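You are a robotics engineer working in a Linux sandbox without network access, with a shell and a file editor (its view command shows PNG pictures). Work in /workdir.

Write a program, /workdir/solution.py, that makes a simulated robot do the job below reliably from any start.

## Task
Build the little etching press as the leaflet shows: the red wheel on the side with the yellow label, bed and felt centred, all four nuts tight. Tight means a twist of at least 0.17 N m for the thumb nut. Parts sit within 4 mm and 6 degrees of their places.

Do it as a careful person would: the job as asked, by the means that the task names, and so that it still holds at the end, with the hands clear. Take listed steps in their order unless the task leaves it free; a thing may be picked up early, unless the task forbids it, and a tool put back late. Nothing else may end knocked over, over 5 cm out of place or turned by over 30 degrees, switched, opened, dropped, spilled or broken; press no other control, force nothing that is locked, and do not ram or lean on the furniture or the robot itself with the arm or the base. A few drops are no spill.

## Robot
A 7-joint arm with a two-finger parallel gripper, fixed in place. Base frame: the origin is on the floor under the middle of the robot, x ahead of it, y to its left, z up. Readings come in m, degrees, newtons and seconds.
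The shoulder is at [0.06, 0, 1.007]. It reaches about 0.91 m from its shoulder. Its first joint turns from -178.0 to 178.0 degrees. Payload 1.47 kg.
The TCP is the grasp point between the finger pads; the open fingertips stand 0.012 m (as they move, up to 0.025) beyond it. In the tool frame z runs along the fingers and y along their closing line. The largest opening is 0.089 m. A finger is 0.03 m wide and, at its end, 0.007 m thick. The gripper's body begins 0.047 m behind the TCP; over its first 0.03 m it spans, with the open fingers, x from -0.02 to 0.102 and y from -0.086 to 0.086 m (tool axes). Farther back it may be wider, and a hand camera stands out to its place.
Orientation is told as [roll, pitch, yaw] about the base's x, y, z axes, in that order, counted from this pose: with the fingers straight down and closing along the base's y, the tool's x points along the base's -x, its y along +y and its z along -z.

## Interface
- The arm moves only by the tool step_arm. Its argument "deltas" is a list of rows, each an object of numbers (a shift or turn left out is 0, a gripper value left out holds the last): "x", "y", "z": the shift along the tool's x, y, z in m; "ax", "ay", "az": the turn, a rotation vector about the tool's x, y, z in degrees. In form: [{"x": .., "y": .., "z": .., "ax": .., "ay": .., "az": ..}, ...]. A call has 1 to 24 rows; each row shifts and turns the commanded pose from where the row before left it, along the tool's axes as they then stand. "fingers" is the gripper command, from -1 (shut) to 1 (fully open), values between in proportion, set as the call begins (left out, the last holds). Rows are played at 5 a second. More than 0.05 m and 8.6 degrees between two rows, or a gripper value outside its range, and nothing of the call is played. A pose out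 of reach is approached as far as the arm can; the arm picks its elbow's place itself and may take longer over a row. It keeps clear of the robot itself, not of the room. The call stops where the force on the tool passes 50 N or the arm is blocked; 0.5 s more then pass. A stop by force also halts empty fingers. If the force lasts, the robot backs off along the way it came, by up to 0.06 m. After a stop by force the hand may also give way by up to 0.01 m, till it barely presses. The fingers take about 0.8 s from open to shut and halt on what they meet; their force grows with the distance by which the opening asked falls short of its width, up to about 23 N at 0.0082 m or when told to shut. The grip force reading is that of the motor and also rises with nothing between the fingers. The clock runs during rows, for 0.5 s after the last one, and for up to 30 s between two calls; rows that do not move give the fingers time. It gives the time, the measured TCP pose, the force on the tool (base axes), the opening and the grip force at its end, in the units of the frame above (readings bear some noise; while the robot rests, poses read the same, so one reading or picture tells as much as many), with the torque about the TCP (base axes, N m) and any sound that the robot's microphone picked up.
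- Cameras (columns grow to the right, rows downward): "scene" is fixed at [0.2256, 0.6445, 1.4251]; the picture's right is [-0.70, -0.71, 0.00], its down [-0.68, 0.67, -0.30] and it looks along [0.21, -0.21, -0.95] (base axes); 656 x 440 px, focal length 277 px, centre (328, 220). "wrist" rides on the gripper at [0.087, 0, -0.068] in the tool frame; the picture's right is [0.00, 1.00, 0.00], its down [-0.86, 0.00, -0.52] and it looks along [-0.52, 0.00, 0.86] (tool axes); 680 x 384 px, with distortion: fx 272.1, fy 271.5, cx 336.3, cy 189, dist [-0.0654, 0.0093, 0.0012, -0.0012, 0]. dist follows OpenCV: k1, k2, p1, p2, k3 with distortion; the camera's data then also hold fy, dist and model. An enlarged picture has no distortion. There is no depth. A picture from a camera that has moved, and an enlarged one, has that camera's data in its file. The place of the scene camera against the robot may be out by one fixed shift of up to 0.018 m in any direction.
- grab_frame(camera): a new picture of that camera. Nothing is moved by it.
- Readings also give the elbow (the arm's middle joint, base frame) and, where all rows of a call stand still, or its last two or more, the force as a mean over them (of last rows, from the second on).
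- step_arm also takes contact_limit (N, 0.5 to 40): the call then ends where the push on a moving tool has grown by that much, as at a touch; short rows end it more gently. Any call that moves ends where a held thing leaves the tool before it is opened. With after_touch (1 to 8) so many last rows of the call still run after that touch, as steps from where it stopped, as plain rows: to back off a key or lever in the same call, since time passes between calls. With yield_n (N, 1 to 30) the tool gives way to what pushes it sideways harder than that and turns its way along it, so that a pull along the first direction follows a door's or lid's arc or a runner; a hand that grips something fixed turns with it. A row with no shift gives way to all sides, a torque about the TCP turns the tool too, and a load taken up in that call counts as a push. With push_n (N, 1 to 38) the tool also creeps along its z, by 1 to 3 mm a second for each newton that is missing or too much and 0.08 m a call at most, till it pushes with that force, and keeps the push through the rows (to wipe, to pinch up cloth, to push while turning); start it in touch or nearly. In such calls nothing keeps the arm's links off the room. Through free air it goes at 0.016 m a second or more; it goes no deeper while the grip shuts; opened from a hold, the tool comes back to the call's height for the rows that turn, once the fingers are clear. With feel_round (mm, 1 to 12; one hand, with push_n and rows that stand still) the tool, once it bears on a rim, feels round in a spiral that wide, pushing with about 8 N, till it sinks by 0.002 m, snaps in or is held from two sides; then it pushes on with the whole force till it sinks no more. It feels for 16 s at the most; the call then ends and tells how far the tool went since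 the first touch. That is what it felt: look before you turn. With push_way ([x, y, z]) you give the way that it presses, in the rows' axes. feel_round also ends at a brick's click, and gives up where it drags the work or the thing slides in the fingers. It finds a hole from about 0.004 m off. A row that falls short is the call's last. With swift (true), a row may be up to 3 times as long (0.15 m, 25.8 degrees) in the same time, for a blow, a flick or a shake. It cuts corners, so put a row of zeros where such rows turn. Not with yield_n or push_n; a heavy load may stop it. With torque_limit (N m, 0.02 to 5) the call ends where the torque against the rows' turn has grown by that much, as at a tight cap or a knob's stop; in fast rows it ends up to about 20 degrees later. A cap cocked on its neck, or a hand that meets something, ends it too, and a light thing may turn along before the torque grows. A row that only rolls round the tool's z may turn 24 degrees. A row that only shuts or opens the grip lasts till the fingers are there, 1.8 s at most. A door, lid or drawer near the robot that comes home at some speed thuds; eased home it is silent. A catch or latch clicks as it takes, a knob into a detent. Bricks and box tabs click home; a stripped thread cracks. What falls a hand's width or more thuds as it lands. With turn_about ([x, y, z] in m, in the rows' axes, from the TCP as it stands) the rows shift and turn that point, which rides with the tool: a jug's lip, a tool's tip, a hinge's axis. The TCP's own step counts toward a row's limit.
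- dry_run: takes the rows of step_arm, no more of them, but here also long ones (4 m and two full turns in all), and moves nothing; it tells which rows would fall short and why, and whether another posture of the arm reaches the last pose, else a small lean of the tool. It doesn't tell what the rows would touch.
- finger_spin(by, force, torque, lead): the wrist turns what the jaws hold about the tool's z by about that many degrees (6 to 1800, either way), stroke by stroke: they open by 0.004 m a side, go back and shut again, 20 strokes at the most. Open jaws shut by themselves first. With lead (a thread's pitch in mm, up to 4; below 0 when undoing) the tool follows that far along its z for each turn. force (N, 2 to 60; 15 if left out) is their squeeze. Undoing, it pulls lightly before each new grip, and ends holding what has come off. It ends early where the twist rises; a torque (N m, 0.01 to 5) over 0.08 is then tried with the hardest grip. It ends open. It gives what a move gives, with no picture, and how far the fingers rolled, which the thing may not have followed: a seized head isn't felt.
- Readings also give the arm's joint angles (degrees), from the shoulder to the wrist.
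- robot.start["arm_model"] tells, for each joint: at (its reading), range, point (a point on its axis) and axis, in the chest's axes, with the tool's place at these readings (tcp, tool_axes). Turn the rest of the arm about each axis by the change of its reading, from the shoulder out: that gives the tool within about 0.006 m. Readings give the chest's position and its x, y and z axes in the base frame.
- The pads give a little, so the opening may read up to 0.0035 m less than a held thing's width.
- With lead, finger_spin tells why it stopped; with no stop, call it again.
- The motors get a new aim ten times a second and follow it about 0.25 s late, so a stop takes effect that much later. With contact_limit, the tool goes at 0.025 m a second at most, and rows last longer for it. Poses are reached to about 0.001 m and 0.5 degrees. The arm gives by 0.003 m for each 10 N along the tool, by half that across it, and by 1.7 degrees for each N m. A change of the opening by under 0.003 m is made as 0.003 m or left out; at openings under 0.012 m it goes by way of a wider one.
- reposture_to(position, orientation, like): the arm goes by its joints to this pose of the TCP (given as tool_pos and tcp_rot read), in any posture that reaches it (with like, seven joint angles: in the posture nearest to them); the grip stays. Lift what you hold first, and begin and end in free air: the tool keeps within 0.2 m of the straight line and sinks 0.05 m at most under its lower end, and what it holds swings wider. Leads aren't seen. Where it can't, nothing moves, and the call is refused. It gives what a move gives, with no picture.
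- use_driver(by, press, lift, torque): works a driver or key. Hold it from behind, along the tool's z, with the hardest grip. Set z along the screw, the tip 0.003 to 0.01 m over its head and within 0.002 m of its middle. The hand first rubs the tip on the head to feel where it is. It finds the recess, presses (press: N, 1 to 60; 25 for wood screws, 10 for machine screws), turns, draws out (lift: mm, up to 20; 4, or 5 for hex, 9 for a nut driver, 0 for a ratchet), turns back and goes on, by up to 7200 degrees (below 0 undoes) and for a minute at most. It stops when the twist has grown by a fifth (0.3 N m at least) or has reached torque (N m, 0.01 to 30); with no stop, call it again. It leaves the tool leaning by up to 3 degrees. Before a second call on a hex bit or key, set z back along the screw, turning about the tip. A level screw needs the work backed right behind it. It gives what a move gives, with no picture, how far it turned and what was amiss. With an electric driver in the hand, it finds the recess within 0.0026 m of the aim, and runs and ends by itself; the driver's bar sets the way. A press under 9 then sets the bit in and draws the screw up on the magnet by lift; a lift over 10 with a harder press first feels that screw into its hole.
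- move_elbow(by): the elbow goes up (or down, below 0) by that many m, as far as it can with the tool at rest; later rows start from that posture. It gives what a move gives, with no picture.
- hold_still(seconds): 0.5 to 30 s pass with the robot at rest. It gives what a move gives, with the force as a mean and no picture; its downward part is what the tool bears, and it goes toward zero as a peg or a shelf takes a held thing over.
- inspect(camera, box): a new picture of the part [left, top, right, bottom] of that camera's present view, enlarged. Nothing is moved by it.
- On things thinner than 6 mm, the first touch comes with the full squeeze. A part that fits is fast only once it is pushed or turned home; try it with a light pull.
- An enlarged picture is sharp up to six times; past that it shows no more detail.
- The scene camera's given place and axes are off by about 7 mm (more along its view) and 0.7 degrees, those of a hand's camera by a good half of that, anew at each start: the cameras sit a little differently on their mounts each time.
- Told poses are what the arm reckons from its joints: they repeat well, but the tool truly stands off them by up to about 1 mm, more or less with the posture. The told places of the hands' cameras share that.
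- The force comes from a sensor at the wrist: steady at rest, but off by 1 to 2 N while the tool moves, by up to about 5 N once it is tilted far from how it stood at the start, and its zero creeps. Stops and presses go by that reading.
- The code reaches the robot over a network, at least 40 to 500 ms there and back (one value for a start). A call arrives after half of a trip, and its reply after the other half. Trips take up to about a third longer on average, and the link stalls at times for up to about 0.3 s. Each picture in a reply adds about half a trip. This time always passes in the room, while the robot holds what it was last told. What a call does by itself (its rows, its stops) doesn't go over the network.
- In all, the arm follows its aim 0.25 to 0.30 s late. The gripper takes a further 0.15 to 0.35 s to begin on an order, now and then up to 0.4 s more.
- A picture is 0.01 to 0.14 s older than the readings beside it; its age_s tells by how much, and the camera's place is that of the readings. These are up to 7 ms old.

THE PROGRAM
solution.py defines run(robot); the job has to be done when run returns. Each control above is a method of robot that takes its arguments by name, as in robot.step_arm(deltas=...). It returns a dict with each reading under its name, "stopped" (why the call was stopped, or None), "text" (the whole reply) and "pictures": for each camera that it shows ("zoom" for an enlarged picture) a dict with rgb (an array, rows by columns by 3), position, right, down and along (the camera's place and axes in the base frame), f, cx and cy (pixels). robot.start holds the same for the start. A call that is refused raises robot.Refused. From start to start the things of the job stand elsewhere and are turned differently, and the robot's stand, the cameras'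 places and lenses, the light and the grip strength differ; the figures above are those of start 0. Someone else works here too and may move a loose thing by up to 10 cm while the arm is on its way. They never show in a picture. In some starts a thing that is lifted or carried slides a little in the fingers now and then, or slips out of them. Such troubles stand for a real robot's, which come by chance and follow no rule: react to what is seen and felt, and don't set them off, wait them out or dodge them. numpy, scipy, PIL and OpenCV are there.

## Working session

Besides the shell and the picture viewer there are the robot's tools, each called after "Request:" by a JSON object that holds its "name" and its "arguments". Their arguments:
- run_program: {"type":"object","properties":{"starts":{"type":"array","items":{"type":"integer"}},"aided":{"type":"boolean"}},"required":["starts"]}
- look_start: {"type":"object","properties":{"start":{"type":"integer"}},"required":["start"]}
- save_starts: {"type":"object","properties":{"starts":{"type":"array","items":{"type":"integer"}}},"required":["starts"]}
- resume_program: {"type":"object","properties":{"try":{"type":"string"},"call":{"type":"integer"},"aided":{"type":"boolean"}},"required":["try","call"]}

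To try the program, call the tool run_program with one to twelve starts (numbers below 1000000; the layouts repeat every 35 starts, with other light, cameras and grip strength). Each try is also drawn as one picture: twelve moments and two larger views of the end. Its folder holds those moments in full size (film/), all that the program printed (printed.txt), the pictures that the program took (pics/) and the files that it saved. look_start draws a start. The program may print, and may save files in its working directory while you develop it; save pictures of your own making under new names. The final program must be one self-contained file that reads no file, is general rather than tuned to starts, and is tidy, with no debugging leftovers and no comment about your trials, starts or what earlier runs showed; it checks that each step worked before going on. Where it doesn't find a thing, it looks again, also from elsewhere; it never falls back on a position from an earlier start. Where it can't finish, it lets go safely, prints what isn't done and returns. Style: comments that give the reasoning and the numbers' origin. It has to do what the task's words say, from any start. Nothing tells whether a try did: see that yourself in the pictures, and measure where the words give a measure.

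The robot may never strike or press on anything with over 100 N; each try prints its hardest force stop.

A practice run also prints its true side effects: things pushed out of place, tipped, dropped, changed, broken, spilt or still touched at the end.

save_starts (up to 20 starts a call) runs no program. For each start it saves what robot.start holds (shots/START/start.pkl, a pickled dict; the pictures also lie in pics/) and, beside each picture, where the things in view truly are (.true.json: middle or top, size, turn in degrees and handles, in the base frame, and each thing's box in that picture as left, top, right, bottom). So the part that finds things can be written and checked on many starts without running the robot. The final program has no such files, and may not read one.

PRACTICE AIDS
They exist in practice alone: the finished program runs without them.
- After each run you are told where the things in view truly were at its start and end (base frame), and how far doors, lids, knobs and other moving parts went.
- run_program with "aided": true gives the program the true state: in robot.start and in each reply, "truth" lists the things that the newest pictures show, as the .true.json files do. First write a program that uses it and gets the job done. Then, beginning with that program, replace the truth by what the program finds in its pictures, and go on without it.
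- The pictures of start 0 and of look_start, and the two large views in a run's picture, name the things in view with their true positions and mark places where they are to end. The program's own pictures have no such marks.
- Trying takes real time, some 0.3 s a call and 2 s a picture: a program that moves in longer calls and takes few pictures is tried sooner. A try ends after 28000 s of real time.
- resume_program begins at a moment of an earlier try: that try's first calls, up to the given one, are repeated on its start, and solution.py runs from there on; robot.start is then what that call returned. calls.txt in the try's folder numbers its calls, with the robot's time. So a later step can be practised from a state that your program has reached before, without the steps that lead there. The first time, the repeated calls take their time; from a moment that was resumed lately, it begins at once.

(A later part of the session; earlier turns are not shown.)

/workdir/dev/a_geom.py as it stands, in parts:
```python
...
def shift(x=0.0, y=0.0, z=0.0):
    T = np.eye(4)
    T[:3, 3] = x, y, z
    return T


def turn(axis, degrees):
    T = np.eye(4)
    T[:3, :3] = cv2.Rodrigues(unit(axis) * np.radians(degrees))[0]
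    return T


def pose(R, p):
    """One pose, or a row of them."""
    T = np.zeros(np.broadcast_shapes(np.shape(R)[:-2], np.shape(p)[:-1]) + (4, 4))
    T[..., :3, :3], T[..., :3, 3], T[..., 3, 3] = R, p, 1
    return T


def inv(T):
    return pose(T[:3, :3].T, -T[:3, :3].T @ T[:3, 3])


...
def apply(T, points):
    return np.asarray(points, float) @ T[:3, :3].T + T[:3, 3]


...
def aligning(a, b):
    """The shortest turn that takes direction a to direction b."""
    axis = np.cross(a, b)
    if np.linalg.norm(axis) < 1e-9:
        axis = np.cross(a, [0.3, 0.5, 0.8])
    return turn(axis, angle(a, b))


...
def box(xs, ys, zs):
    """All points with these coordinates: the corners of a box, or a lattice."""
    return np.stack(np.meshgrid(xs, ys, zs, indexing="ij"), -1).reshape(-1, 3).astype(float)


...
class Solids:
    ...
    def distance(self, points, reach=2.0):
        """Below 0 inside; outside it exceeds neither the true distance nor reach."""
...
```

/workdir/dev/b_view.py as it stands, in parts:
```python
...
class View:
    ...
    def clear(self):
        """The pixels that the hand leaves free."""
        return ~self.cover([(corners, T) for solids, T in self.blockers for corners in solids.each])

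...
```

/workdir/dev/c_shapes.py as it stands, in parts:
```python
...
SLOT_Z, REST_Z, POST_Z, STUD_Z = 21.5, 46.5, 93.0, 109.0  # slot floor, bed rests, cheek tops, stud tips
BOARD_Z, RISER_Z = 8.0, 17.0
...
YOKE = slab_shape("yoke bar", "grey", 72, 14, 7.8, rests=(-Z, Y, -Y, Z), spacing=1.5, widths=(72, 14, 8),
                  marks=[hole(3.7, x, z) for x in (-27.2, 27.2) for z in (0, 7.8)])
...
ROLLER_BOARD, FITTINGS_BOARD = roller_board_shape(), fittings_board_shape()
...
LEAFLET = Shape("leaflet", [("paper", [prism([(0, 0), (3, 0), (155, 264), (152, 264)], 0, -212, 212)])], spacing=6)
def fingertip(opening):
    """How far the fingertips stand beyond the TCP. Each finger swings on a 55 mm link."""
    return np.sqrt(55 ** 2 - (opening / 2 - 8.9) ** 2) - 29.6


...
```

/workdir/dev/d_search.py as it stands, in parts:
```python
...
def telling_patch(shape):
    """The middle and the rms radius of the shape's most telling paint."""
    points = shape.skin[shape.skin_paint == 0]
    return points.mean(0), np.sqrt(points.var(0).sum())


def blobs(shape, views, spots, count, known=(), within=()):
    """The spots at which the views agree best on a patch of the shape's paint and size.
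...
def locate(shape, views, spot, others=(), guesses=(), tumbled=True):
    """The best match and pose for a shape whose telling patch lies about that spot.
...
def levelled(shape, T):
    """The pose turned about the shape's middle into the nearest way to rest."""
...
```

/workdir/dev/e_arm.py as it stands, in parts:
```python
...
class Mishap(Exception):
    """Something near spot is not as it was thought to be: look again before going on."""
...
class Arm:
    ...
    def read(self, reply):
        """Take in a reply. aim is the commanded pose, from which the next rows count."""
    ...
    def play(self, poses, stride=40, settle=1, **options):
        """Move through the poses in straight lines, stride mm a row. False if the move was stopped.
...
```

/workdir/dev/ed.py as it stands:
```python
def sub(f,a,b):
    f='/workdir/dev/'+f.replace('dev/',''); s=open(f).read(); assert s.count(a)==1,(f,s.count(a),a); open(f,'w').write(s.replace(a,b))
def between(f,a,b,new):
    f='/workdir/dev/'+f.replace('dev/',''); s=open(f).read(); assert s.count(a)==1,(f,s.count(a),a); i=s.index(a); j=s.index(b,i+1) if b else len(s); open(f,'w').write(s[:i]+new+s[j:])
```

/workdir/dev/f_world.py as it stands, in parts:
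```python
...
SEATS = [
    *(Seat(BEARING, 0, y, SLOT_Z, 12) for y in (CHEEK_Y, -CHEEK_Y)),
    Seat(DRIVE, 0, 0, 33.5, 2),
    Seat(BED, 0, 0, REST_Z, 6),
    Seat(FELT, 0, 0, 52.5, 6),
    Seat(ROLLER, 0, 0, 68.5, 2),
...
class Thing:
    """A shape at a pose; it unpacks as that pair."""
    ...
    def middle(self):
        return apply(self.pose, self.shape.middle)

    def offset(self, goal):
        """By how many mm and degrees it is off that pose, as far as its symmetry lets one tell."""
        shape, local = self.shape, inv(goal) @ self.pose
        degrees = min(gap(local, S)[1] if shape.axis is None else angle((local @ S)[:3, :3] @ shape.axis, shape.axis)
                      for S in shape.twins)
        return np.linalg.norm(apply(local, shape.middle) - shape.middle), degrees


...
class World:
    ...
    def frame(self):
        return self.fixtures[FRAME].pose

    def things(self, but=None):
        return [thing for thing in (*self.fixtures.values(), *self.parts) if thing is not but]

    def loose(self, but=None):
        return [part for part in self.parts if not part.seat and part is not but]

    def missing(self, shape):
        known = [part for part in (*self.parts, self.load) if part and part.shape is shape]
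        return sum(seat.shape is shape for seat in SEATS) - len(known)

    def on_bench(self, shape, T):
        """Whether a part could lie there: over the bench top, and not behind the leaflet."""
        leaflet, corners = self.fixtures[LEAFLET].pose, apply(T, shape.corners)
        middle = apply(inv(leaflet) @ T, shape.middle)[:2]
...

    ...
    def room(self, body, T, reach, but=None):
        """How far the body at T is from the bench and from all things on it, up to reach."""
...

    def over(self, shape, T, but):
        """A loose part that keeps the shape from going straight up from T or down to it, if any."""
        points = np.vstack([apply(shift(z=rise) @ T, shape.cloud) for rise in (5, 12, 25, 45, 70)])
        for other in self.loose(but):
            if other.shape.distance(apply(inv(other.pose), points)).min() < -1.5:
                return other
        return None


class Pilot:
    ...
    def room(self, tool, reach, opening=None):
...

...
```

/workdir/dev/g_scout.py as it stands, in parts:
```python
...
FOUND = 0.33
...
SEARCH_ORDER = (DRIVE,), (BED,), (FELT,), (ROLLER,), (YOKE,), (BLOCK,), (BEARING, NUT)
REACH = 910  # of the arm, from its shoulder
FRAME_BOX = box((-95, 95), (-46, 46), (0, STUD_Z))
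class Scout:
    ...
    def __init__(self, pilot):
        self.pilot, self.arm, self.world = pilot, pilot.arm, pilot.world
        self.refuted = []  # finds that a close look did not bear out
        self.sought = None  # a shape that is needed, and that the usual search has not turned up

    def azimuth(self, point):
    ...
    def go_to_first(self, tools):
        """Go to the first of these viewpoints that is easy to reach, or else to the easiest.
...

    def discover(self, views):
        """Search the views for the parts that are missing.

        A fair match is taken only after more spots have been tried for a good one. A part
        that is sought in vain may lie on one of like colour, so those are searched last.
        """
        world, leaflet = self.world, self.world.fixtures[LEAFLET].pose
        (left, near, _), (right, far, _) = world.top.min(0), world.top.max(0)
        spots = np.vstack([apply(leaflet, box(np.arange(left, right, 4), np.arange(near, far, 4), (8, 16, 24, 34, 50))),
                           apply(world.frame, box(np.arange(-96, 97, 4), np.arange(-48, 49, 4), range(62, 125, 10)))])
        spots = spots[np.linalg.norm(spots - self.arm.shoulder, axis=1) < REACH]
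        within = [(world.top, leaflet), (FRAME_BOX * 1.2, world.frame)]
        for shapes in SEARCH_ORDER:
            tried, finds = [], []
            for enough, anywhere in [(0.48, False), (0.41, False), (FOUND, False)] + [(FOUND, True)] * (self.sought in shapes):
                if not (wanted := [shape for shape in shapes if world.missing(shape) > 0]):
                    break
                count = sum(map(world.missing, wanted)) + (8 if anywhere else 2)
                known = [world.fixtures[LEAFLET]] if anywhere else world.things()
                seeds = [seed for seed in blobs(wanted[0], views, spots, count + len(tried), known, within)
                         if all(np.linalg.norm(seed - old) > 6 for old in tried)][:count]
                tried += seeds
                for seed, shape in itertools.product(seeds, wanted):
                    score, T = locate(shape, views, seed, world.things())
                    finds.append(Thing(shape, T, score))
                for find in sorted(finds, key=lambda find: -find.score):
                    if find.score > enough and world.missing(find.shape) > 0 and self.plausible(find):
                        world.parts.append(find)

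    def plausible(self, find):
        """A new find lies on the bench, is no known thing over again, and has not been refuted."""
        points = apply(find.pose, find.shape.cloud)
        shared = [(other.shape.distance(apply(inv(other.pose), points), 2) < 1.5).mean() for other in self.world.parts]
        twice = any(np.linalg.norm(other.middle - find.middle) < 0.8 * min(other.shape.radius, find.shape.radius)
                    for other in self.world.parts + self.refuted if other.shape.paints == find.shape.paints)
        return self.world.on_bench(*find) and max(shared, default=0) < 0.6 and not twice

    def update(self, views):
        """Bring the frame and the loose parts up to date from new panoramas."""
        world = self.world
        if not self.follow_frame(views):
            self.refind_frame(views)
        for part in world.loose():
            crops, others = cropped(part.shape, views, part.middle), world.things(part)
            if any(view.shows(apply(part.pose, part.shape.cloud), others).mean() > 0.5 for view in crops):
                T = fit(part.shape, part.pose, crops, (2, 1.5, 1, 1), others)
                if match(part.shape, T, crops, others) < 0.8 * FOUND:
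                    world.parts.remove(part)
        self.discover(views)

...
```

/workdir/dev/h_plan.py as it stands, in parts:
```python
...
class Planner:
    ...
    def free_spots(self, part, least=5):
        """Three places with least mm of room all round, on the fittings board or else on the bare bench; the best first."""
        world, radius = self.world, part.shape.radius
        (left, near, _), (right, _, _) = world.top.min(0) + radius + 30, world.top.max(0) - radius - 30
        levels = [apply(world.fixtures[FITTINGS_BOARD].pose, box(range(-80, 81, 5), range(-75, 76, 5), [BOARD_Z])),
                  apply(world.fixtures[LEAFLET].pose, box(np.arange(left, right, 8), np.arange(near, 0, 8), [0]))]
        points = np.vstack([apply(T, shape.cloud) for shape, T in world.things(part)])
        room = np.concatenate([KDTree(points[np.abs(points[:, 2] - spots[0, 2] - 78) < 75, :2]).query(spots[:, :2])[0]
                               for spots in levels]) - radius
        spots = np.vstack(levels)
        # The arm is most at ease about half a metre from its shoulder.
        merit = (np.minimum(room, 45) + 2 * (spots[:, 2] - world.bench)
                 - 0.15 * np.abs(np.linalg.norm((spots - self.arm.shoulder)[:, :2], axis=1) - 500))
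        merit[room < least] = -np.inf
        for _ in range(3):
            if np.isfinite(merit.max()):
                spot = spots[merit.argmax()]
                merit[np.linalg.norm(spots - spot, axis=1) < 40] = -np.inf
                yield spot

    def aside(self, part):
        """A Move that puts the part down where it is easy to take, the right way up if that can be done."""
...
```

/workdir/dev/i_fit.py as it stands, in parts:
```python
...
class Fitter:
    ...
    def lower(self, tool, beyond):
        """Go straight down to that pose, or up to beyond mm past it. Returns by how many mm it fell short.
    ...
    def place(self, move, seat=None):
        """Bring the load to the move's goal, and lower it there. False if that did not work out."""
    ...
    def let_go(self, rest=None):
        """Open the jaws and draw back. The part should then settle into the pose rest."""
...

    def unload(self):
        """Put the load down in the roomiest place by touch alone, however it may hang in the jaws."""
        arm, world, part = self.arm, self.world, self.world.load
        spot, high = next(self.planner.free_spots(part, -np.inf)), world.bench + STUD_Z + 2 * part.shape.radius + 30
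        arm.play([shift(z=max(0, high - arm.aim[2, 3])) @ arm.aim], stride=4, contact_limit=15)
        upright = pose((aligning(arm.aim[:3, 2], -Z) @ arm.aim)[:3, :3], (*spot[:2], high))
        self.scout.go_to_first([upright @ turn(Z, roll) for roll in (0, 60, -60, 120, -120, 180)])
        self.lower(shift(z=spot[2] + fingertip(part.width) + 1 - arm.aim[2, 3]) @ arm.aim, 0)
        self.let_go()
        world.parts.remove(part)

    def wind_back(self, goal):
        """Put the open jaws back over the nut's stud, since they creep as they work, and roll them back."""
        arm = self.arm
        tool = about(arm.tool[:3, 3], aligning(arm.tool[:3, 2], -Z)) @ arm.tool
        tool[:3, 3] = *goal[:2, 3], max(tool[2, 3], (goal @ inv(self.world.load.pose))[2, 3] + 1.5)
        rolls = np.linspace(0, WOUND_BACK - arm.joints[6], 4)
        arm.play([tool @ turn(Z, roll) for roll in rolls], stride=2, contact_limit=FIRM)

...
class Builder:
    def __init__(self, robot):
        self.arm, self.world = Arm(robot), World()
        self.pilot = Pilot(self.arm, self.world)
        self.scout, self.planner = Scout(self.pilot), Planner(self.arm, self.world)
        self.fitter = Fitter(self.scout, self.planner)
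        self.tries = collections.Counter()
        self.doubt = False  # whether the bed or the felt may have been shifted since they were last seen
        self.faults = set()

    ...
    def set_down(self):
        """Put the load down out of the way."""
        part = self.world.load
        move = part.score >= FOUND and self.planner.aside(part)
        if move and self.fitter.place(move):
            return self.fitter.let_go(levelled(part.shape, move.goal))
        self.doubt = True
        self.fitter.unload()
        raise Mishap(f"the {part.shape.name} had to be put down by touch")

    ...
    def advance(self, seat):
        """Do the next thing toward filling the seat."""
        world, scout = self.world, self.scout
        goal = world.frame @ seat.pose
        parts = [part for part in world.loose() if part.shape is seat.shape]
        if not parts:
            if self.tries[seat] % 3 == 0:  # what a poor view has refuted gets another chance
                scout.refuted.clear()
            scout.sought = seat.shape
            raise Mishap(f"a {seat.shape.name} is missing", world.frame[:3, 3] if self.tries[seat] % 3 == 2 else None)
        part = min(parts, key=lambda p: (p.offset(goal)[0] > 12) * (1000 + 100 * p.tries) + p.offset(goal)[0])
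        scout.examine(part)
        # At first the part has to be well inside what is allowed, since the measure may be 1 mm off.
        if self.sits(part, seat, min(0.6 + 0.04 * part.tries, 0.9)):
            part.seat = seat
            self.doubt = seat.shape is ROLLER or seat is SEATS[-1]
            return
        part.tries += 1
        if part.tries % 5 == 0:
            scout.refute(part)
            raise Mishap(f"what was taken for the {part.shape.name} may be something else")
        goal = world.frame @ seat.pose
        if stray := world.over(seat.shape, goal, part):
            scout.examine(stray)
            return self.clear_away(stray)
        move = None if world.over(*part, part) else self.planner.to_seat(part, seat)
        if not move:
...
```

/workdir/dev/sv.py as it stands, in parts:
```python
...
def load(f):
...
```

```bash
cd /workdir; ls runs/021_start50/o02[4-9]* ; python3 -c "
import cv2,numpy as np
L=['runs/021_start36/o043_ex_yokebar.jpg','runs/021_start39/o105_ex_thumbnut.jpg','runs/021_start50/o027_ex_felt.jpg']
cv2.imwrite('m.png',np.vstack([cv2.resize(cv2.imread(f),(1360,385)) for f in L]))"; grep -E "examine (yoke|thumb)" runs/021_start36/log.txt | sed -n 2,3p | cut -c1-200;  grep -E "^ *25[0-9]* *examine" runs/021_start39/log.txt | cut -c1-200; grep -E "examine felt" runs/021_start50/log.txt | cut -c1-200; sed -n '/1069 MISHAP/,/1538/p' runs/021_start39/log.txt | grep -v "plan yoke bar [0-9]* None" | cut -c1-200
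```

```text
runs/021_start50/o024_mishap.jpg
runs/021_start50/o025_update.jpg
runs/021_start50/o026_slabs.jpg
runs/021_start50/o027_ex_felt.jpg
runs/021_start50/o028_mishap.jpg
runs/021_start50/o029_update.jpg
  1219   examine yoke bar 0.70 moved [-0.2  0.2  0.1] F[-9.5 57.6  0.3] up[-0.01 -0.03  1.  ] yaw 6.3 err [0.6 0.7 0.7] true tilt 180 yaw -40.0 frame [0. 0. 0.] 0.00 pic 43
  1284   examine yoke bar 0.74 moved [ 0.2 -0.2 -0. ] F[-9.3 57.3  0.3] up[-0.01 -0.01  1.  ] yaw 6.2 err [0.7 0.5 0.7] true tilt 180 yaw -40.0 frame [0. 0. 0.] 0.00 pic 47
  2551   examine thumb nut 0.71 moved [-0.1  0.1  0.2] F[40.5 85.1  5. ] up[-0.54 -0.46  0.7 ] yaw 9.8 err [-0.3 -0.5 -0.5] true tilt 46 yaw 20.0 frame [0. 0. 0.] 0.00 pic 105
   638   examine felt 0.57 moved [0.3 0.1 0.2] F[-289.  -124.1   19.5] up[ 0.  0. -1.] yaw -162.2 err [ 0.4 -0.4  0.9] true tilt 0 yaw -43.0 frame [0. 0. 0.] 0.00 pic 23
   793   examine felt 0.63 moved [ 1.8 -0.1 -1. ] F[511.4  78.4  -0.3] up[-0.  0.  1.] yaw 18.2 err [-0.5 -1.6  0.2] true tilt 0 yaw -42.0 frame [0. 0. 0.] 0.00 pic 27
   830   examine felt 0.64 moved [ 0.   0.2 -0. ] F[511.3  78.6  -0.4] up[-0.  0.  1.] yaw 18.2 err [-0.4 -1.4  0.2] true tilt 0 yaw -42.0 frame [0. 0. 0.] 0.00 pic 30
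   869   examine felt 0.66 moved [-0.2  0.   0.3] F[511.1  78.4  -0. ] up[0. 0. 1.] yaw 18.2 err [-0.7 -1.3  0.5] true tilt 0 yaw -42.0 frame [0. 0. 0.] 0.00 pic 33
   926   examine felt 0.61 moved [-0.9  1.7 -0.3] F[-1.6 -0.7 55. ] up[ 0.  0. -1.] yaw 0.2 err [-0.7  0.2  0.1] true tilt 0 yaw 120.0 frame [-0.34  0.77 -0.05] 0.01 pic 35
  1069 MISHAP in advance : injected slip
  1090     update yoke bar 0.40 [665. 322. 748.] up [-0.31 -0.95 -0.  ]
  1090     missing [] pic 39
  1119   slab bed F[-0.3 -0.  46.5] up[0. 0. 1.] yaw -179.7 err [-0.8 -0.7 -0.4] true tilt 0 yaw -50.0
  1119   slab felt F[ 0.3 -1.5 52.5] up[ 0. -0.  1.] yaw 179.0 err [-0.5 -1.1  0. ] true tilt 0 yaw 128.0
  1119 == seat 8 yoke bar 2 cpu 244
  1139   examine yoke bar 0.68 moved [ 0.2 -0.1 -0.6] F[284.   53.7  24.3] up[ 0. -0. -1.] yaw 5.6 err [-0.8 -0.2 -0.5] true tilt 0 yaw -45.0 frame [0. 0. 0.] 0.00 pic 41
  1139   plan yoke bar 4 c2.2 w72 tip[0.  0.  9.2] lean 0 0 lift 2
  1161   grip 72.0 off [-0.23 -0.01  0.66] F [-0.5  0.3  0. ] j [ 29.4  31.7  -1.3 107.6   1.1  40.6 -17.2]
  1170   in hand [-0.01  0.01  0.21] [ 0.16  1.84 -0.04] 0.80 err [-0.2 -1.4 -0.7] true tilt 0 yaw -50.0 goal [0.3  0.06 0.  ] pic 42
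  1176      play 1.5 stopped in row 10: the force on the tool changed by as much  F [ 0.  -0.1  0.4] M [ 0.02 -0.02  0.01] F[  0.   37.3 110.2] up[-0.01  0.   -1.  ] yaw -0.2
  1177      play None  F [-1.1  1.1  1.7] M [-0.07 -0.08  0.01] F[ -0.4  37.3 110. ] up[ 0.  0. -1.] yaw -0.2
  1179      play None  F [-0.9  0.5  2.5] M [-0.06 -0.07  0.01] F[ -0.2  37.3 109.8] up[ 0.  0. -1.] yaw -0.2
  1180      play None  F [-1.5 -0.2  3.7] M [-0.09 -0.11 -0.01] F[  0.   37.2 109.8] up[ 0.  0. -1.] yaw -0.2
  1182      play None  F [0.1 0.9 3.1] M [-0.04 -0.09  0.01] F[  0.   37.1 109.7] up[ 0.  0. -1.] yaw -0.2
  1183      play None  F [-1.6 -0.7  5.1] M [-0.04 -0.08 -0.01] F[  0.   37.2 109.3] up[ 0.  0. -1.] yaw -0.3
  1185      play None  F [-0.8 -0.6  6. ] M [ 0.   -0.08  0.  ] F[  0.   37.3 109.3] up[ 0.  0. -1.] yaw -0.3
  1186      play None  F [-0.9 -0.4  6.7] M [-0.02 -0.08 -0.01] F[  0.   37.4 109. ] up[ 0.  0. -1.] yaw -0.3
  1188      play None  F [-1.8 -1.4  7.8] M [-0.01 -0.11 -0.02] F[  0.   37.4 109. ] up[ 0.  0. -1.] yaw -0.3
  1189      play None  F [-0.5  0.7  4.8] M [-0.07 -0.13  0.01] F[ -0.1  37.4 108.9] up[ 0.  0. -1.] yaw -0.2
  1189   lowered, left 5.2
  1193   in hand [-0.15  0.01  0.11] [ 0.02 -0.05 -0.01] 0.79 err [-1.1 -0.4 -0.9] true tilt 2 yaw -50.0 goal [-0.01  0.11 -0.  ] pic 43
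  1198      play 1.5 stopped in row 8: the force on the tool changed by as much a F [-0.8  0.  -1. ] M [-0.04 -0.09  0.  ] F[ -0.1  37.3 115.3] up[ 0. -0. -1.] yaw 0.3
  1200      play None  F [-0.9  0.3 -0.9] M [-0.04 -0.13  0.  ] F[ -0.1  37.3 115.1] up[ 0. -0. -1.] yaw 0.3
  1201      play None  F [-0.4  0.2 -1.3] M [-0.04 -0.05  0.02] F[ -0.1  37.1 113.9] up[ 0. -0. -1.] yaw 0.3
  1203      play None  F [-0.5  0.6 -0.9] M [-0.08 -0.08  0.02] F[ -0.1  37.2 112.6] up[ 0. -0. -1.] yaw 0.3
  1205      play 1.5 stopped in row 5: the force on the tool changed by as much a F [-0.7  0.1  0.4] M [-0.04 -0.1   0.01] F[  0.1  37.  110.4] up[ 0. -0. -1.] yaw 0.3
  1206      play None  F [-0.6  0.   1.9] M [-0.09 -0.13  0.  ] F[  0.1  37.1 110.3] up[ 0.  0. -1.] yaw 0.4
  1208      play None  F [-0.7  0.1  2.3] M [-0.1  -0.13  0.  ] F[  0.1  37.  110.2] up[ 0.  0. -1.] yaw 0.4
  1209      play None  F [-1.3 -0.4  3.9] M [-0.14 -0.23 -0.02] F[  0.1  37.1 110. ] up[ 0.01  0.   -1.  ] yaw 0.3
  1211      play None  F [-1.4 -1.2  5.4] M [-0.14 -0.23 -0.03] F[ -0.1  37.  109.7] up[ 0.01  0.   -1.  ] yaw 0.3
  1212      play None  F [0.1 0.6 4.6] M [-0.13 -0.25  0.04] F[ -0.1  37.2 109.8] up[ 0.  0. -1.] yaw -0.3
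  1214      play None  F [-0.5 -0.2  6.2] M [-0.21 -0.25  0.  ] F[ -0.1  37.2 109.6] up[ 0.  0. -1.] yaw -0.2
  1215      play None  F [-1.1 -1.   7.7] M [-0.25 -0.26  0.  ] F[ -0.2  37.3 109.5] up[ 0.  0. -1.] yaw -0.2
  1217      play None  F [-0.3 -0.1  5.3] M [-0.14 -0.23  0.01] F[ -0.1  37.2 109.7] up[ 0.  0. -1.] yaw -0.3
  1217   lowered, left 5.7
  1221   in hand [ 0.03  0.01 -0.03] [-0.01  0.1  -0.01] 0.79 err [-0.6 -0.7 -0.6] true tilt 2 yaw -50.0 goal [-0.04  0.15 -0.  ] pic 44
  1228      play 1.5 stopped in row 12: the force on the tool changed by as much  F [0.6 0.9 0.7] M [-0.04 -0.11 -0.04] F[ -0.1  36.1 110.6] up[ 0.01 -0.   -1.  ] yaw 0.2
  1229      play None  F [-0.1  0.7  0.3] M [-0.04 -0.13 -0.01] F[  0.   36.1 110.7] up[ 0.  0. -1.] yaw 0.2
  1231      play None  F [-0.4  0.3  2. ] M [-0.1  -0.12  0.01] F[ -0.   36.2 110.4] up[ 0.01  0.   -1.  ] yaw 0.2
  1232      play None  F [-0.9 -0.4  4.2] M [-0.15 -0.16 -0.02] F[  0.   36.3 110.3] up[ 0.  0. -1.] yaw 0.1
  1234      play None  F [0.1 0.3 4.6] M [-0.16 -0.18  0.02] F[  0.   36.2 110.2] up[ 0.    0.01 -1.  ] yaw 0.2
  1235      play None  F [-0.4  0.3  4.6] M [-0.17 -0.24  0.03] F[  0.   36.2 110.2] up[ 0.    0.01 -1.  ] yaw 0.2
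  1237      play None  F [-0.5 -0.2  6.1] M [-0.22 -0.24  0.01] F[ -0.   36.2 110.1] up[ 0.01  0.01 -1.  ] yaw 0.1
  1238      play None  F [-1.  -0.7  7.5] M [-0.27 -0.28 -0.02] F[ -0.1  36.6 109.7] up[ 0.01  0.01 -1.  ] yaw 0.1
  1240      play None  F [-0.9  0.9  4.8] M [-0.14 -0.25  0.03] F[ -0.   36.5 109.9] up[ 0.    0.01 -1.  ] yaw 0.3
  1240   lowered, left 5.9
  1244   in hand [-0.05  0.    0.05] [-0.   -0.06 -0.  ] 0.79 err [-0.8 -0.7 -0.6] true tilt 2 yaw -50.0 goal [-0.05  0.08 -0.  ] pic 45
  1250      play 1.5 stopped in row 6: the force on the tool changed by as much a F [-0.2  0.3  0.4] M [-0.03 -0.06  0.02] F[ -0.5  38.4 116.1] up[ 0. -0. -1.] yaw 0.2
  1251      play None  F [-0.6  0.   2.7] M [-0.1  -0.07  0.03] F[ -0.5  38.4 116.1] up[ 0. -0. -1.] yaw 0.2
  1253      play None  F [-0.6 -0.2  2.7] M [-0.06 -0.08  0.03] F[ -0.5  38.4 116.1] up[ 0. -0. -1.] yaw 0.2
  1254      play None  F [-0.9 -0.8  4.4] M [-0.11 -0.06  0.05] F[ -0.6  38.5 116.1] up[ 0. -0. -1.] yaw 0.2
  1256      play None  F [-1.6 -1.7  6.1] M [-0.13 -0.08  0.06] F[ -0.6  38.5 116.1] up[ 0. -0. -1.] yaw 0.3
  1257      play None  F [-1.   0.1  6.5] M [-0.1  -0.13  0.05] F[ -0.7  38.4 116.1] up[ 0.  0. -1.] yaw 0.3
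  1259      play None  F [-0.8  0.3  6.4] M [-0.15 -0.1   0.05] F[ -0.6  38.4 116.1] up[ 0.  0. -1.] yaw 0.3
  1260      play None  F [-1.9  0.   8.2] M [-0.25 -0.23 -0.02] F[ -0.6  38.3 116.1] up[-0.    0.01 -1.  ] yaw 0.8
  1261      play None  F [-0.5  1.4  5.1] M [-0.15 -0.14  0.02] F[ -0.5  38.3 116.2] up[-0.    0.01 -1.  ] yaw 0.8
  1261   lowered, left 12.3
  1262   PLACE FAILED
  1262   plan yoke bar 4 c0.5 w72 tip[0.  0.1 9.5] lean False 1 lift 0
  1268   in hand [-0.    0.   -0.05] [-0.05  0.33  0.  ] 0.71 err [-0.9 -0.9 -0.2] true tilt 2 yaw -45.0 goal [0. 0. 0.] pic 46
  1273      play 1.5  F [-0.5  0.1 -0.5] M [-0.01 -0.09  0.01] F[177.6  42.6  24.4] up[-0. -0. -1.] yaw 5.5
  1273   lowered, left -0.9
  1280 MISHAP in advance : the yoke bar would not go in
  1298     missing [] pic 48
  1312   slab bed F[-0.6  0.1 46.5] up[0. 0. 1.] yaw -179.7 err [-0.8 -0.6 -0.4] true tilt 0 yaw -50.0
  1312   slab felt F[ 0.5 -1.1 52.5] up[ 0. -0.  1.] yaw 179.1 err [ 0.  -0.1  0. ] true tilt 0 yaw 128.0
  1312 == seat 8 yoke bar 3 cpu 259
  1330   examine yoke bar 0.65 moved [-0.2 -0.4 -0.8] F[177.3  43.1  24.4] up[ 0. -0. -1.] yaw 5.7 err [-0.7 -0.8 -0.3] true tilt 0 yaw -45.0 frame [0. 0. 0.] 0.00 pic 50
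  1330   plan yoke bar 4 c2.3 w72 tip[0.  2.5 9.2] lean 0 0 lift 2
  1352   grip 72.0 off [ 0.2   0.41 -0.04] F [-0.5  0.   0.5] j [ 33.5  28.3   5.9 113.3  -4.1  38.7  -3.3]
  1358   in hand [-0.04  0.   -0.21] [-0.42  2.35  0.07] 0.78 err [-0.3 -0.7 -0.5] true tilt 1 yaw -51.0 goal [-0.   -0.01  0.  ] pic 51
  1364      play 1.5 stopped in row 11: the force on the tool changed by as much  F [-0.7  0.1  1.1] M [-0.05 -0.14  0.01] F[ -0.5  37.5 110.8] up[ 0.01  0.   -1.  ] yaw -0.0
  1366      play None  F [-0.7  0.4  2.3] M [-0.13 -0.14  0.  ] F[ -0.5  37.5 110.6] up[ 0.01  0.   -1.  ] yaw -0.0
  1367      play None  F [-0.5  0.4  2.2] M [-0.1  -0.16  0.02] F[ -0.6  37.4 110.5] up[ 0.01  0.   -1.  ] yaw -0.0
  1369      play None  F [0.  1.1 3.4] M [-0.17 -0.21  0.04] F[ -0.5  37.3 110.6] up[ 0.01  0.01 -1.  ] yaw -0.0
  1371      play None  F [-0.9 -0.2  5.3] M [-0.2  -0.22 -0.02] F[ -0.5  37.5 110.3] up[ 0.01  0.   -1.  ] yaw -0.0
  1372      play None  F [-1.2 -0.4  5.1] M [-0.16 -0.23 -0.02] F[ -0.6  37.7 110.3] up[ 0.01  0.   -1.  ] yaw -0.0
  1374      play None  F [-0.9 -0.1  6.7] M [-0.2  -0.3  -0.01] F[ -0.4  37.7 110.3] up[ 0.01  0.01 -1.  ] yaw -0.0
  1375      play None  F [-0.8 -0.4  7.9] M [-0.25 -0.31 -0.01] F[ -0.5  37.8 110.2] up[ 0.01  0.01 -1.  ] yaw -0.1
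  1376      play None  F [-0.7  1.   4.8] M [-0.11 -0.21  0.02] F[ -0.4  37.7 110.3] up[ 0.01  0.01 -1.  ] yaw 0.1
  1376   lowered, left 6.3
  1381   in hand [-0.53 -0.01  0.46] [-0.13  0.12  0.03] 0.80 err [-1.2 -1.3 -0.9] true tilt 2 yaw -51.0 goal [ 0.02 -0.02  0.  ] pic 52
  1387      play 1.5 stopped in row 11: the force on the tool changed by as much  F [-0.7  0.3  0.7] M [-0.04 -0.11  0.01] F[ -0.2  37.6 110.3] up[ 0.01  0.   -1.  ] yaw -0.0
  1389      play None  F [-1.2 -0.4  2.6] M [-0.09 -0.19  0.  ] F[ -0.1  37.6 110.4] up[ 0. -0. -1.] yaw -0.1
  1390      play None  F [-1.3 -0.5  2.6] M [-0.08 -0.21  0.  ] F[ -0.1  37.6 110.4] up[ 0. -0. -1.] yaw -0.1
  1392      play None  F [-1.6 -0.8  3.7] M [-0.15 -0.21  0.01] F[ -0.   37.6 110.2] up[ 0. -0. -1.] yaw -0.1
  1394      play None  F [-0.5  0.2  4.4] M [-0.2  -0.21  0.02] F[ -0.   37.6 110. ] up[ 0.  0. -1.] yaw -0.1
  1395      play None  F [-0.9 -0.5  6.2] M [-0.26 -0.25  0.02] F[ -0.1  37.6 109.9] up[ 0.01  0.   -1.  ] yaw -0.1
  1397      play None  F [-1.2 -0.7  6.4] M [-0.22 -0.28  0.02] F[ -0.1  37.6 109.9] up[ 0.01  0.   -1.  ] yaw -0.1
  1398      play None  F [-1.5 -1.6  8. ] M [-0.25 -0.27  0.01] F[ -0.2  37.6 109.8] up[ 0.01  0.   -1.  ] yaw -0.0
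  1399      play None  F [-0.7  1.   5. ] M [-0.18 -0.18  0.02] F[ -0.1  37.6 110. ] up[ 0.  0. -1.] yaw 0.0
  1399   lowered, left 7.0
  1403   in hand [-0.12 -0.01  0.12] [-0.03 -0.32  0.01] 0.78 err [-0.6 -1.5 -0.6] true tilt 3 yaw -50.0 goal [ 0.05  0.02 -0.  ] pic 53
  1410      play 1.5 stopped in row 11: the force on the tool changed by as much  F [-0.6  0.3  0.3] M [-0.09 -0.09  0.01] F[ -0.2  36.2 110.5] up[-0.  0. -1.] yaw 0.3
  1411      play None  F [-0.5  0.5  1.8] M [-0.13 -0.12  0.  ] F[ -0.2  36.1 110.3] up[ 0.    0.01 -1.  ] yaw 0.3
  1413      play None  F [1.4 2.3 2. ] M [-0.1  -0.17  0.  ] F[ -0.1  36.  110.3] up[ 0.    0.01 -1.  ] yaw 0.2
  1414      play None  F [-0.2  0.3  4.2] M [-0.16 -0.21  0.  ] F[ -0.1  36.  110. ] up[ 0.01  0.01 -1.  ] yaw 0.2
  1416      play None  F [-0.7 -0.2  6.3] M [-0.3  -0.24 -0.02] F[ -0.2  36.3 109.9] up[ 0.01  0.   -1.  ] yaw 0.2
  1417      play None  F [-0.8 -0.1  6.5] M [-0.29 -0.26 -0.01] F[ -0.2  36.4 109.9] up[ 0.01  0.   -1.  ] yaw 0.2
  1419      play None  F [-1.3 -0.7  7.9] M [-0.34 -0.29 -0.03] F[ -0.3  36.5 109.7] up[ 0.01  0.   -1.  ] yaw 0.2
  1420      play None  F [0.9 1.4 4.3] M [-0.2  -0.2   0.05] F[ -0.3  36.3 110. ] up[ 0.  0. -1.] yaw 0.3
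  1420   lowered, left 6.9
  1425   in hand [-0.06 -0.01  0.04] [0.   0.04 0.  ] 0.79 err [-1.2 -1.1 -0.9] true tilt 2 yaw -50.0 goal [-0.02 -0.19  0.  ] pic 54
  1430      play 1.5 stopped in row 7: the force on the tool changed by as much a F [-1.6  0.   0. ] M [-0.11 -0.1  -0.01] F[ -0.2  38.  116.1] up[-0. -0. -1.] yaw 0.1
  1432      play None  F [-1.5  0.2 -0.3] M [-0.11 -0.14  0.  ] F[ -0.1  38.3 116.3] up[-0. -0. -1.] yaw 0.1
  1433      play None  F [-1.3 -0.3  1.8] M [-0.12 -0.03  0.  ] F[ -0.6  37.9 115.8] up[ 0. -0. -1.] yaw 0.1
  1435      play None  F [-1.2 -0.2 -0.9] M [-0.06 -0.06 -0.01] F[ -0.7  37.3 113.3] up[ 0. -0. -1.] yaw 0.0
  1436      play None  F [-1.5 -0.4 -0.8] M [-0.08 -0.07 -0.02] F[ -0.8  37.4 113.5] up[ 0. -0. -1.] yaw 0.0
  1438      play None  F [-0.7  0.1 -0.3] M [-0.06 -0.06  0.  ] F[ -0.6  37.5 112. ] up[ 0. -0. -1.] yaw 0.0
  1439      play 1.5 stopped in row 3: the force on the tool changed by as much a F [-1.  -0.2 -0.1] M [ 0.01 -0.13  0.  ] F[ -0.7  37.4 110.5] up[ 0. -0. -1.] yaw 0.1
  1441      play None  F [-1.2  0.1  2. ] M [-0.11 -0.2   0.  ] F[ -0.6  37.4 110.3] up[ 0.01 -0.   -1.  ] yaw 0.0
  1442      play None  F [-1.   0.   2.8] M [-0.09 -0.18  0.  ] F[ -0.6  37.4 110.3] up[ 0.01 -0.   -1.  ] yaw 0.0
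  1444      play None  F [-1.5 -0.5  3.9] M [-0.13 -0.24 -0.01] F[ -0.7  37.5 110.1] up[ 0.01  0.   -1.  ] yaw 0.0
  1446      play None  F [-1.7 -1.3  5.4] M [-0.18 -0.23 -0.04] F[ -0.7  37.5 109.9] up[ 0.01  0.   -1.  ] yaw 0.0
  1447      play None  F [-0.3  0.   5.1] M [-0.15 -0.24  0.01] F[ -0.6  37.5 109.9] up[ 0.01  0.   -1.  ] yaw 0.0
  1449      play None  F [-0.7 -0.7  6.5] M [-0.15 -0.28  0.  ] F[ -0.7  37.5 109.8] up[ 0.01  0.   -1.  ] yaw 0.0
  1450      play None  F [-1.6 -0.2  7.8] M [-0.18 -0.3  -0.01] F[ -0.7  37.4 109.7] up[ 0.01  0.01 -1.  ] yaw 0.0
  1451      play None  F [-0.8  1.2  5. ] M [-0.14 -0.22  0.03] F[ -0.6  37.3 109.9] up[ 0.01  0.   -1.  ] yaw 0.1
  1451   lowered, left 6.9
  1453   PLACE FAILED
  1453   plan yoke bar 4 c0.3 w72 tip[-0.1  2.1  8.7] lean False 2 lift 0
  1459   in hand [ 0.    0.   -0.01] [ 0.    0.33 -0.  ] 0.70 err [-0.3 -1.3 -0.7] true tilt 2 yaw -45.0 goal [0. 0. 0.] pic 55
  1464      play 1.5  F [-0.7  0.5 -0.7] M [-0.06 -0.11  0.01] F[177.4  43.6  24.4] up[-0.  0. -1.] yaw 5.6
  1464   lowered, left -0.9
  1470 MISHAP in advance : the yoke bar would not go in
  1487     missing [] pic 57
  1503   slab bed F[-0.7  0.3 46.5] up[-0.  0.  1.] yaw -180.0 err [-0.6 -0.4 -0.3] true tilt 0 yaw -50.0
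  1503   slab felt F[ 0.3 -1.  52.5] up[-0. -0.  1.] yaw 178.7 err [ 0.1 -0.   0.1] true tilt 0 yaw 128.0
  1503 == seat 8 yoke bar 4 cpu 273
  1521 MISHAP in examine : the yoke bar is not where it was
  1538     missing ['yoke bar'] pic 60
```

View /workdir/m.png

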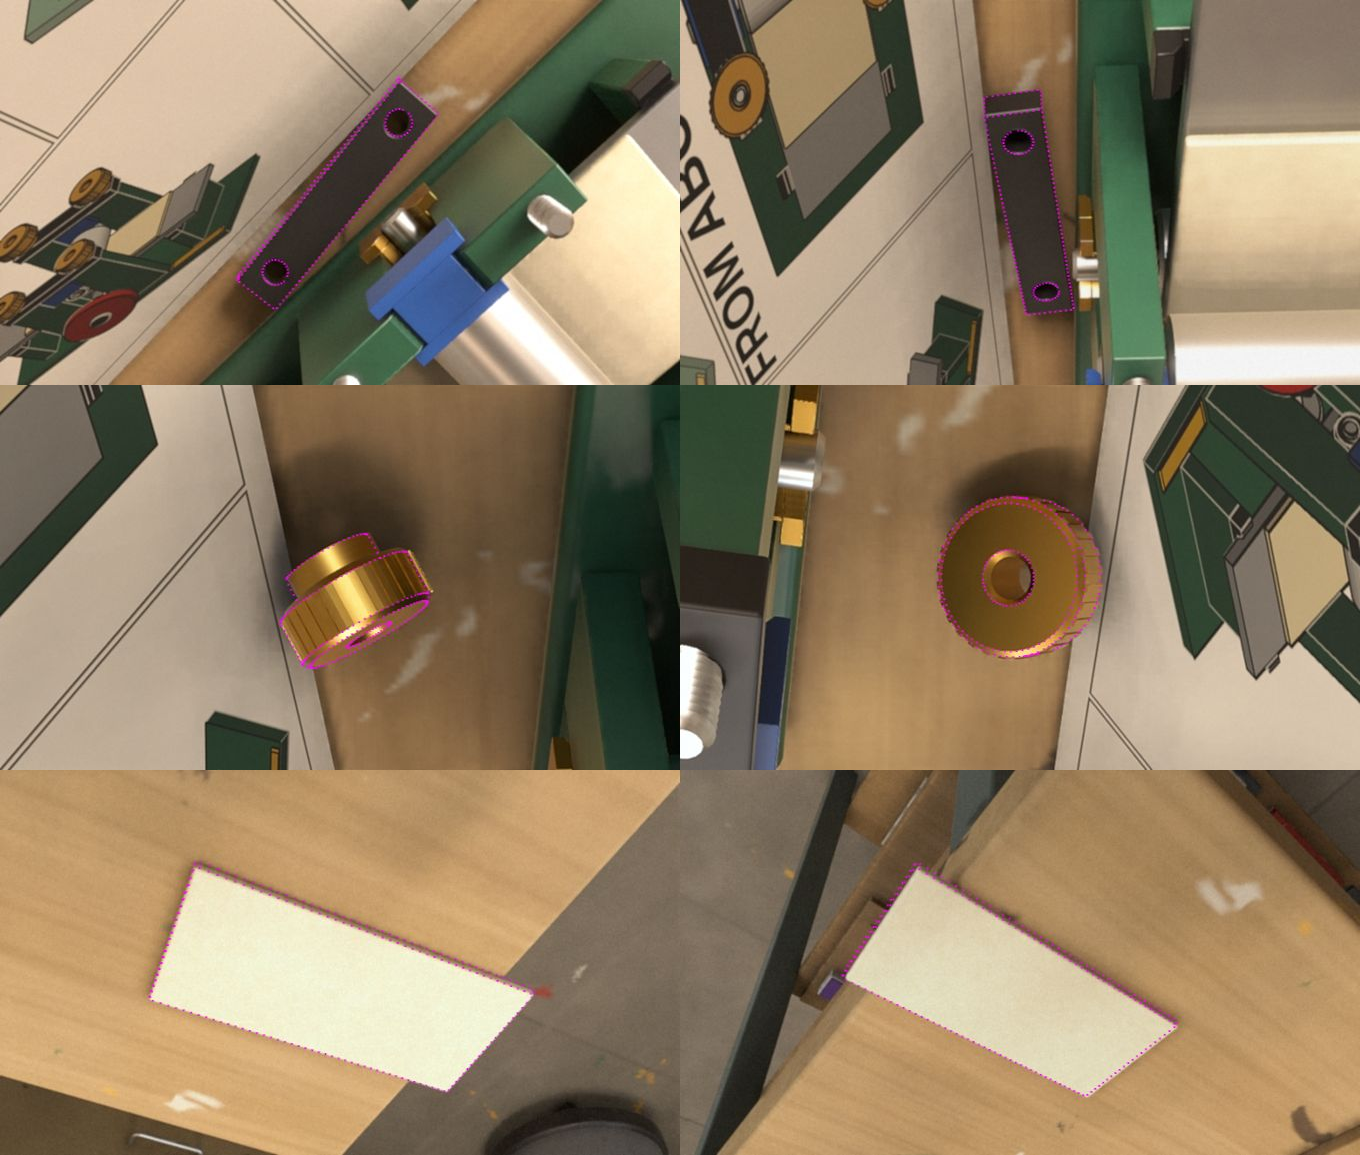

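```bash
cd /workdir; grep -n "def distance" -A22 dev/a_geom.py | head -50; cat dev/ed.py
cp -r dev /tmp/dev_before_022
python3 - <<'E'
exec(open('dev/ed.py').read())
g='dev/g_scout.py'
sub(g,"        self.sought = None  # a shape that is needed, and that the usual search has not turned up\n","        self.seat = None  # the seat that is being worked on\n")
between(g,"    def discover(self, views):","    def update(self, views):",'''    def discover(self, views):
        """Search the views for the parts that are missing.

        A fair match is taken only after more spots have been tried for a good one. The part that
        is being fitted may have fallen into its seat, or onto a part of like colour, and there
        it makes no blob of its own. So its seat is searched first, and those parts last.
        """
        world, leaflet, seat = self.world, self.world.fixtures[LEAFLET].pose, self.seat
        (left, near, _), (right, far, _) = world.top.min(0), world.top.max(0)
        spots = np.vstack([apply(leaflet, box(np.arange(left, right, 4), np.arange(near, far, 4), (8, 16, 24, 34, 50))),
                           apply(world.frame, box(np.arange(-96, 97, 4), np.arange(-48, 49, 4), range(62, 125, 10)))])
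        spots = spots[np.linalg.norm(spots - self.arm.shoulder, axis=1) < REACH]
        within = [(world.top, leaflet), (FRAME_BOX * 1.2, world.frame)]
        for shapes in SEARCH_ORDER:
            tried, finds, rounds = [], [], [(0.48, False), (0.41, False), (FOUND, False)]
            if seat and seat.shape in shapes and world.missing(seat.shape) > 0:
                goal = world.frame @ seat.pose
                score, T = locate(seat.shape, views, apply(goal, telling_patch(seat.shape)[0]), world.things(), [goal])
                finds.append(Thing(seat.shape, T, score))
                rounds.append((FOUND, True))
            for enough, anywhere in rounds:
                if not (wanted := [shape for shape in shapes if world.missing(shape) > 0]):
                    break
                count = sum(map(world.missing, wanted)) + (8 if anywhere else 2)
                known = [world.fixtures[LEAFLET]] if anywhere else world.things()
                seeds = [seed for seed in blobs(wanted[0], views, spots, count + len(tried), known, within)
                         if all(np.linalg.norm(seed - old) > 6 for old in tried)][:count]
                tried += seeds
                for seed, shape in itertools.product(seeds, wanted):
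                    score, T = locate(shape, views, seed, world.things())
                    finds.append(Thing(shape, T, score))
                for find in sorted(finds, key=lambda find: -find.score):
                    if find.score > enough and world.missing(find.shape) > 0 and self.plausible(find):
                        world.parts.append(find)

    def plausible(self, find):
        """A new find lies on the bench, is no known thing over again, and has not been refuted."""
        parts, points = self.world.parts, apply(find.pose, find.shape.cloud)
        shared = max(((other.distance(points, 2) < 1.5).mean() for other in parts), default=0)
        twice = any(min(other.distance([find.middle], 4), find.distance([other.middle], 4)) < 3
                    for other in parts + self.refuted if other.shape.paints == find.shape.paints)
        return self.world.on_bench(*find) and shared < 0.6 and not twice

''')
f='dev/f_world.py'
sub(f,'''    def offset(self, goal):''','''    def distance(self, points, reach):
        return self.shape.distance(apply(inv(self.pose), points), reach)

    def offset(self, goal):''')
sub(f,"            if other.shape.distance(apply(inv(other.pose), points)).min() < -1.5:","            if other.distance(points, 1).min() < -1.5:")
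h='dev/h_plan.py'
sub(h,'''        (left, near, _), (right, _, _) = world.top.min(0) + radius + 30, world.top.max(0) - radius - 30
        levels = [apply(world.fixtures[FITTINGS_BOARD].pose, box(range(-80, 81, 5), range(-75, 76, 5), [BOARD_Z])),
                  apply(world.fixtures[LEAFLET].pose, box(np.arange(left, right, 8), np.arange(near, 0, 8), [0]))]
''','''        # The bench's ends may not have been seen, but it surely reaches as far as the things that stand on it.
        leaflet = world.fixtures[LEAFLET].pose
        extent = np.vstack([apply(inv(leaflet) @ T, shape.corners) for shape, T in world.fixtures.values()])
        (left, near, _), (right, _, _) = extent.min(0) + radius + 10, extent.max(0) - radius - 10
        levels = [apply(world.fixtures[FITTINGS_BOARD].pose, box(range(-80, 81, 5), range(-75, 76, 5), [BOARD_Z])),
                  apply(leaflet, box(np.arange(left, right, 8), np.arange(near, 0, 8), [0]))]
''')
i='dev/i_fit.py'
between(i,"    def unload(self):","    def wind_back(self, goal):",'''    def unload(self, move):
        """Put the load down by touch alone, however it may hang in the jaws: by the move, or where there is most room."""
        arm, world, part = self.arm, self.world, self.world.load
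        if move:
            tools = np.array([move.goal @ move.grasp])
        else:
            spot = next(self.planner.free_spots(part, -np.inf)) + (fingertip(part.width) + 2) * Z
            upright = pose((aligning(arm.aim[:3, 2], -Z) @ arm.aim)[:3, :3], spot)
            tools = np.array([upright @ turn(Z, roll) for roll in (0, 60, -60, 120, -120, 180)])
        low, high = tools[0, 2, 3], world.bench + STUD_Z + 2 * part.shape.radius + 30
        arm.play([shift(z=max(0, high - arm.aim[2, 3])) @ arm.aim], stride=4, contact_limit=15)
        self.scout.go_to_first(shift(z=high - low) @ tools)
        self.lower(shift(z=low - arm.aim[2, 3]) @ arm.aim, 1)
        self.let_go()
        world.parts.remove(part)

''')
sub(i,'''        move = part.score >= FOUND and self.planner.aside(part)
        if move and self.fitter.place(move):
            return self.fitter.let_go(levelled(part.shape, move.goal))
        self.doubt = True
        self.fitter.unload()
''','''        move = self.planner.aside(part)
        if move and part.score >= FOUND and self.fitter.place(move):
            return self.fitter.let_go(levelled(part.shape, move.goal))
        self.doubt = True
        self.fitter.unload(move)
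''')
sub(i,'''        if not parts:
            if self.tries[seat] % 3 == 0:  # what a poor view has refuted gets another chance
                scout.refuted.clear()
            scout.sought = seat.shape
            raise Mishap(f"a {seat.shape.name} is missing", world.frame[:3, 3] if self.tries[seat] % 3 == 2 else None)
''','''        if not parts:
            self.searches += 1
            if self.searches % 3 == 0:  # what a poor view has refuted gets another chance
                scout.refuted.clear()
            raise Mishap(f"a {seat.shape.name} is missing", world.frame[:3, 3] if self.searches % 3 == 2 else None)
''')
sub(i,'''        goal = world.frame @ seat.pose
        parts = [part for part in world.loose() if part.shape is seat.shape]
''','''        scout.seat, goal = seat, world.frame @ seat.pose
        parts = [part for part in world.loose() if part.shape is seat.shape]
''')
sub(i,"        if part.tries % 5 == 0:","        if part.tries % 5 == 0 and part.score < 1.5 * FOUND:")
sub(i,"        self.tries = collections.Counter()\n","        self.tries, self.searches = collections.Counter(), 0\n")
E
grep -n "sought" dev/[a-l]_*.py dev/x_*.py; ./build.sh dev/x_debug.py && echo ok
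```

```text
149:    def distance(self, points, reach=2.0):
150-        """Below 0 inside; outside it exceeds neither the true distance nor reach."""
151-        found = np.full(len(points), reach, np.float32)
152-        near = np.flatnonzero(((points > self.low - reach) & (points < self.high + reach)).all(1))
153-        columns = np.ascontiguousarray(points[near].T, np.float32)
154-        for planes, low, high in self.pieces if len(near) else ():
155-            close = ((columns > low - reach) & (columns < high + reach)).all(0)
156-            index = near[close]
157-            found[index] = np.minimum(found[index], (planes[:, :3] @ columns[:, close] + planes[:, 3:]).max(0))
158-        return found
159-
160-    def hides(self, points, eye):
161-        """Which points have a solid between themselves and the eye.
162-
163-        The solids are shrunk by 0.2 mm, so that no edge hides itself.
164-        """
165-        near, far = self.heights(points) + 0.2, self.heights([eye]) + 0.2
166-        with np.errstate(divide="ignore", invalid="ignore"):
167-            cut = near / (near - far)
168-        enter = np.where(near > 0, np.where(far < 0, cut, 2), 0)
169-        leave = np.where((near <= 0) & (far > 0), cut, 1)
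170-        return (np.maximum.reduceat(enter, self.first) < np.minimum.reduceat(leave, self.first)).any(0)
171-
def sub(f,a,b):
    f='/workdir/dev/'+f.replace('dev/',''); s=open(f).read(); assert s.count(a)==1,(f,s.count(a),a); open(f,'w').write(s.replace(a,b))
def between(f,a,b,new):
    f='/workdir/dev/'+f.replace('dev/',''); s=open(f).read(); assert s.count(a)==1,(f,s.count(a),a); i=s.index(a); j=s.index(b,i+1) if b else len(s); open(f,'w').write(s[:i]+new+s[j:])
dev/d_search.py:156:    It is sought first as it would lie at rest, then any way up. Since the second
ok
```

```bash
cd /workdir; cat > dev/t34.py <<'E'
exec(open('/workdir/dev/sv.py').read())
np.set_printoptions(suppress=True,precision=1,linewidth=200)
for f,k,drop in (('runs/021_start50/d040_update.pkl',5,0),('runs/021_start47/d033_update.pkl',5,0),('runs/021_start36/d024_update.pkl',5,0),('runs/021_start39/d039_update.pkl',8,1),('runs/021_start45/d020_update.pkl',4,0)):
    D,V,b=load(f); w=b.world; b.scout.seat=SEATS[k]
    if drop: w.parts.remove(min((p for p in w.parts if p.shape is YOKE),key=lambda p:p.middle[2]))
    n=len(w.parts); t=time.time(); b.scout.discover(V)
    print(f,'%.0fs'%(time.time()-t),[(p.shape.name,round(p.score,2),apply(inv(w.frame),p.middle)) for p in w.parts[n:]],[ (t['name'],apply(inv(w.frame),1000*np.array(t['centre']))) for t in D['truth'] if SEATS[k].shape.name in t['name']],flush=True)
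E
(python3 dev/t34.py; python3 dev/t19.py 'runs/021_*/d00?_survey.pkl') > /tmp/a.txt 2>&1 & python3 dev/t19.py 'runs/020_*/d00?_survey.pkl' > /tmp/b.txt 2>&1; wait; cut -c1-250 /tmp/a.txt /tmp/b.txt
```

```text
Still running in the background as job /tmp/bash_jobs.1000/8214f72afab4 (pid 8860).
```

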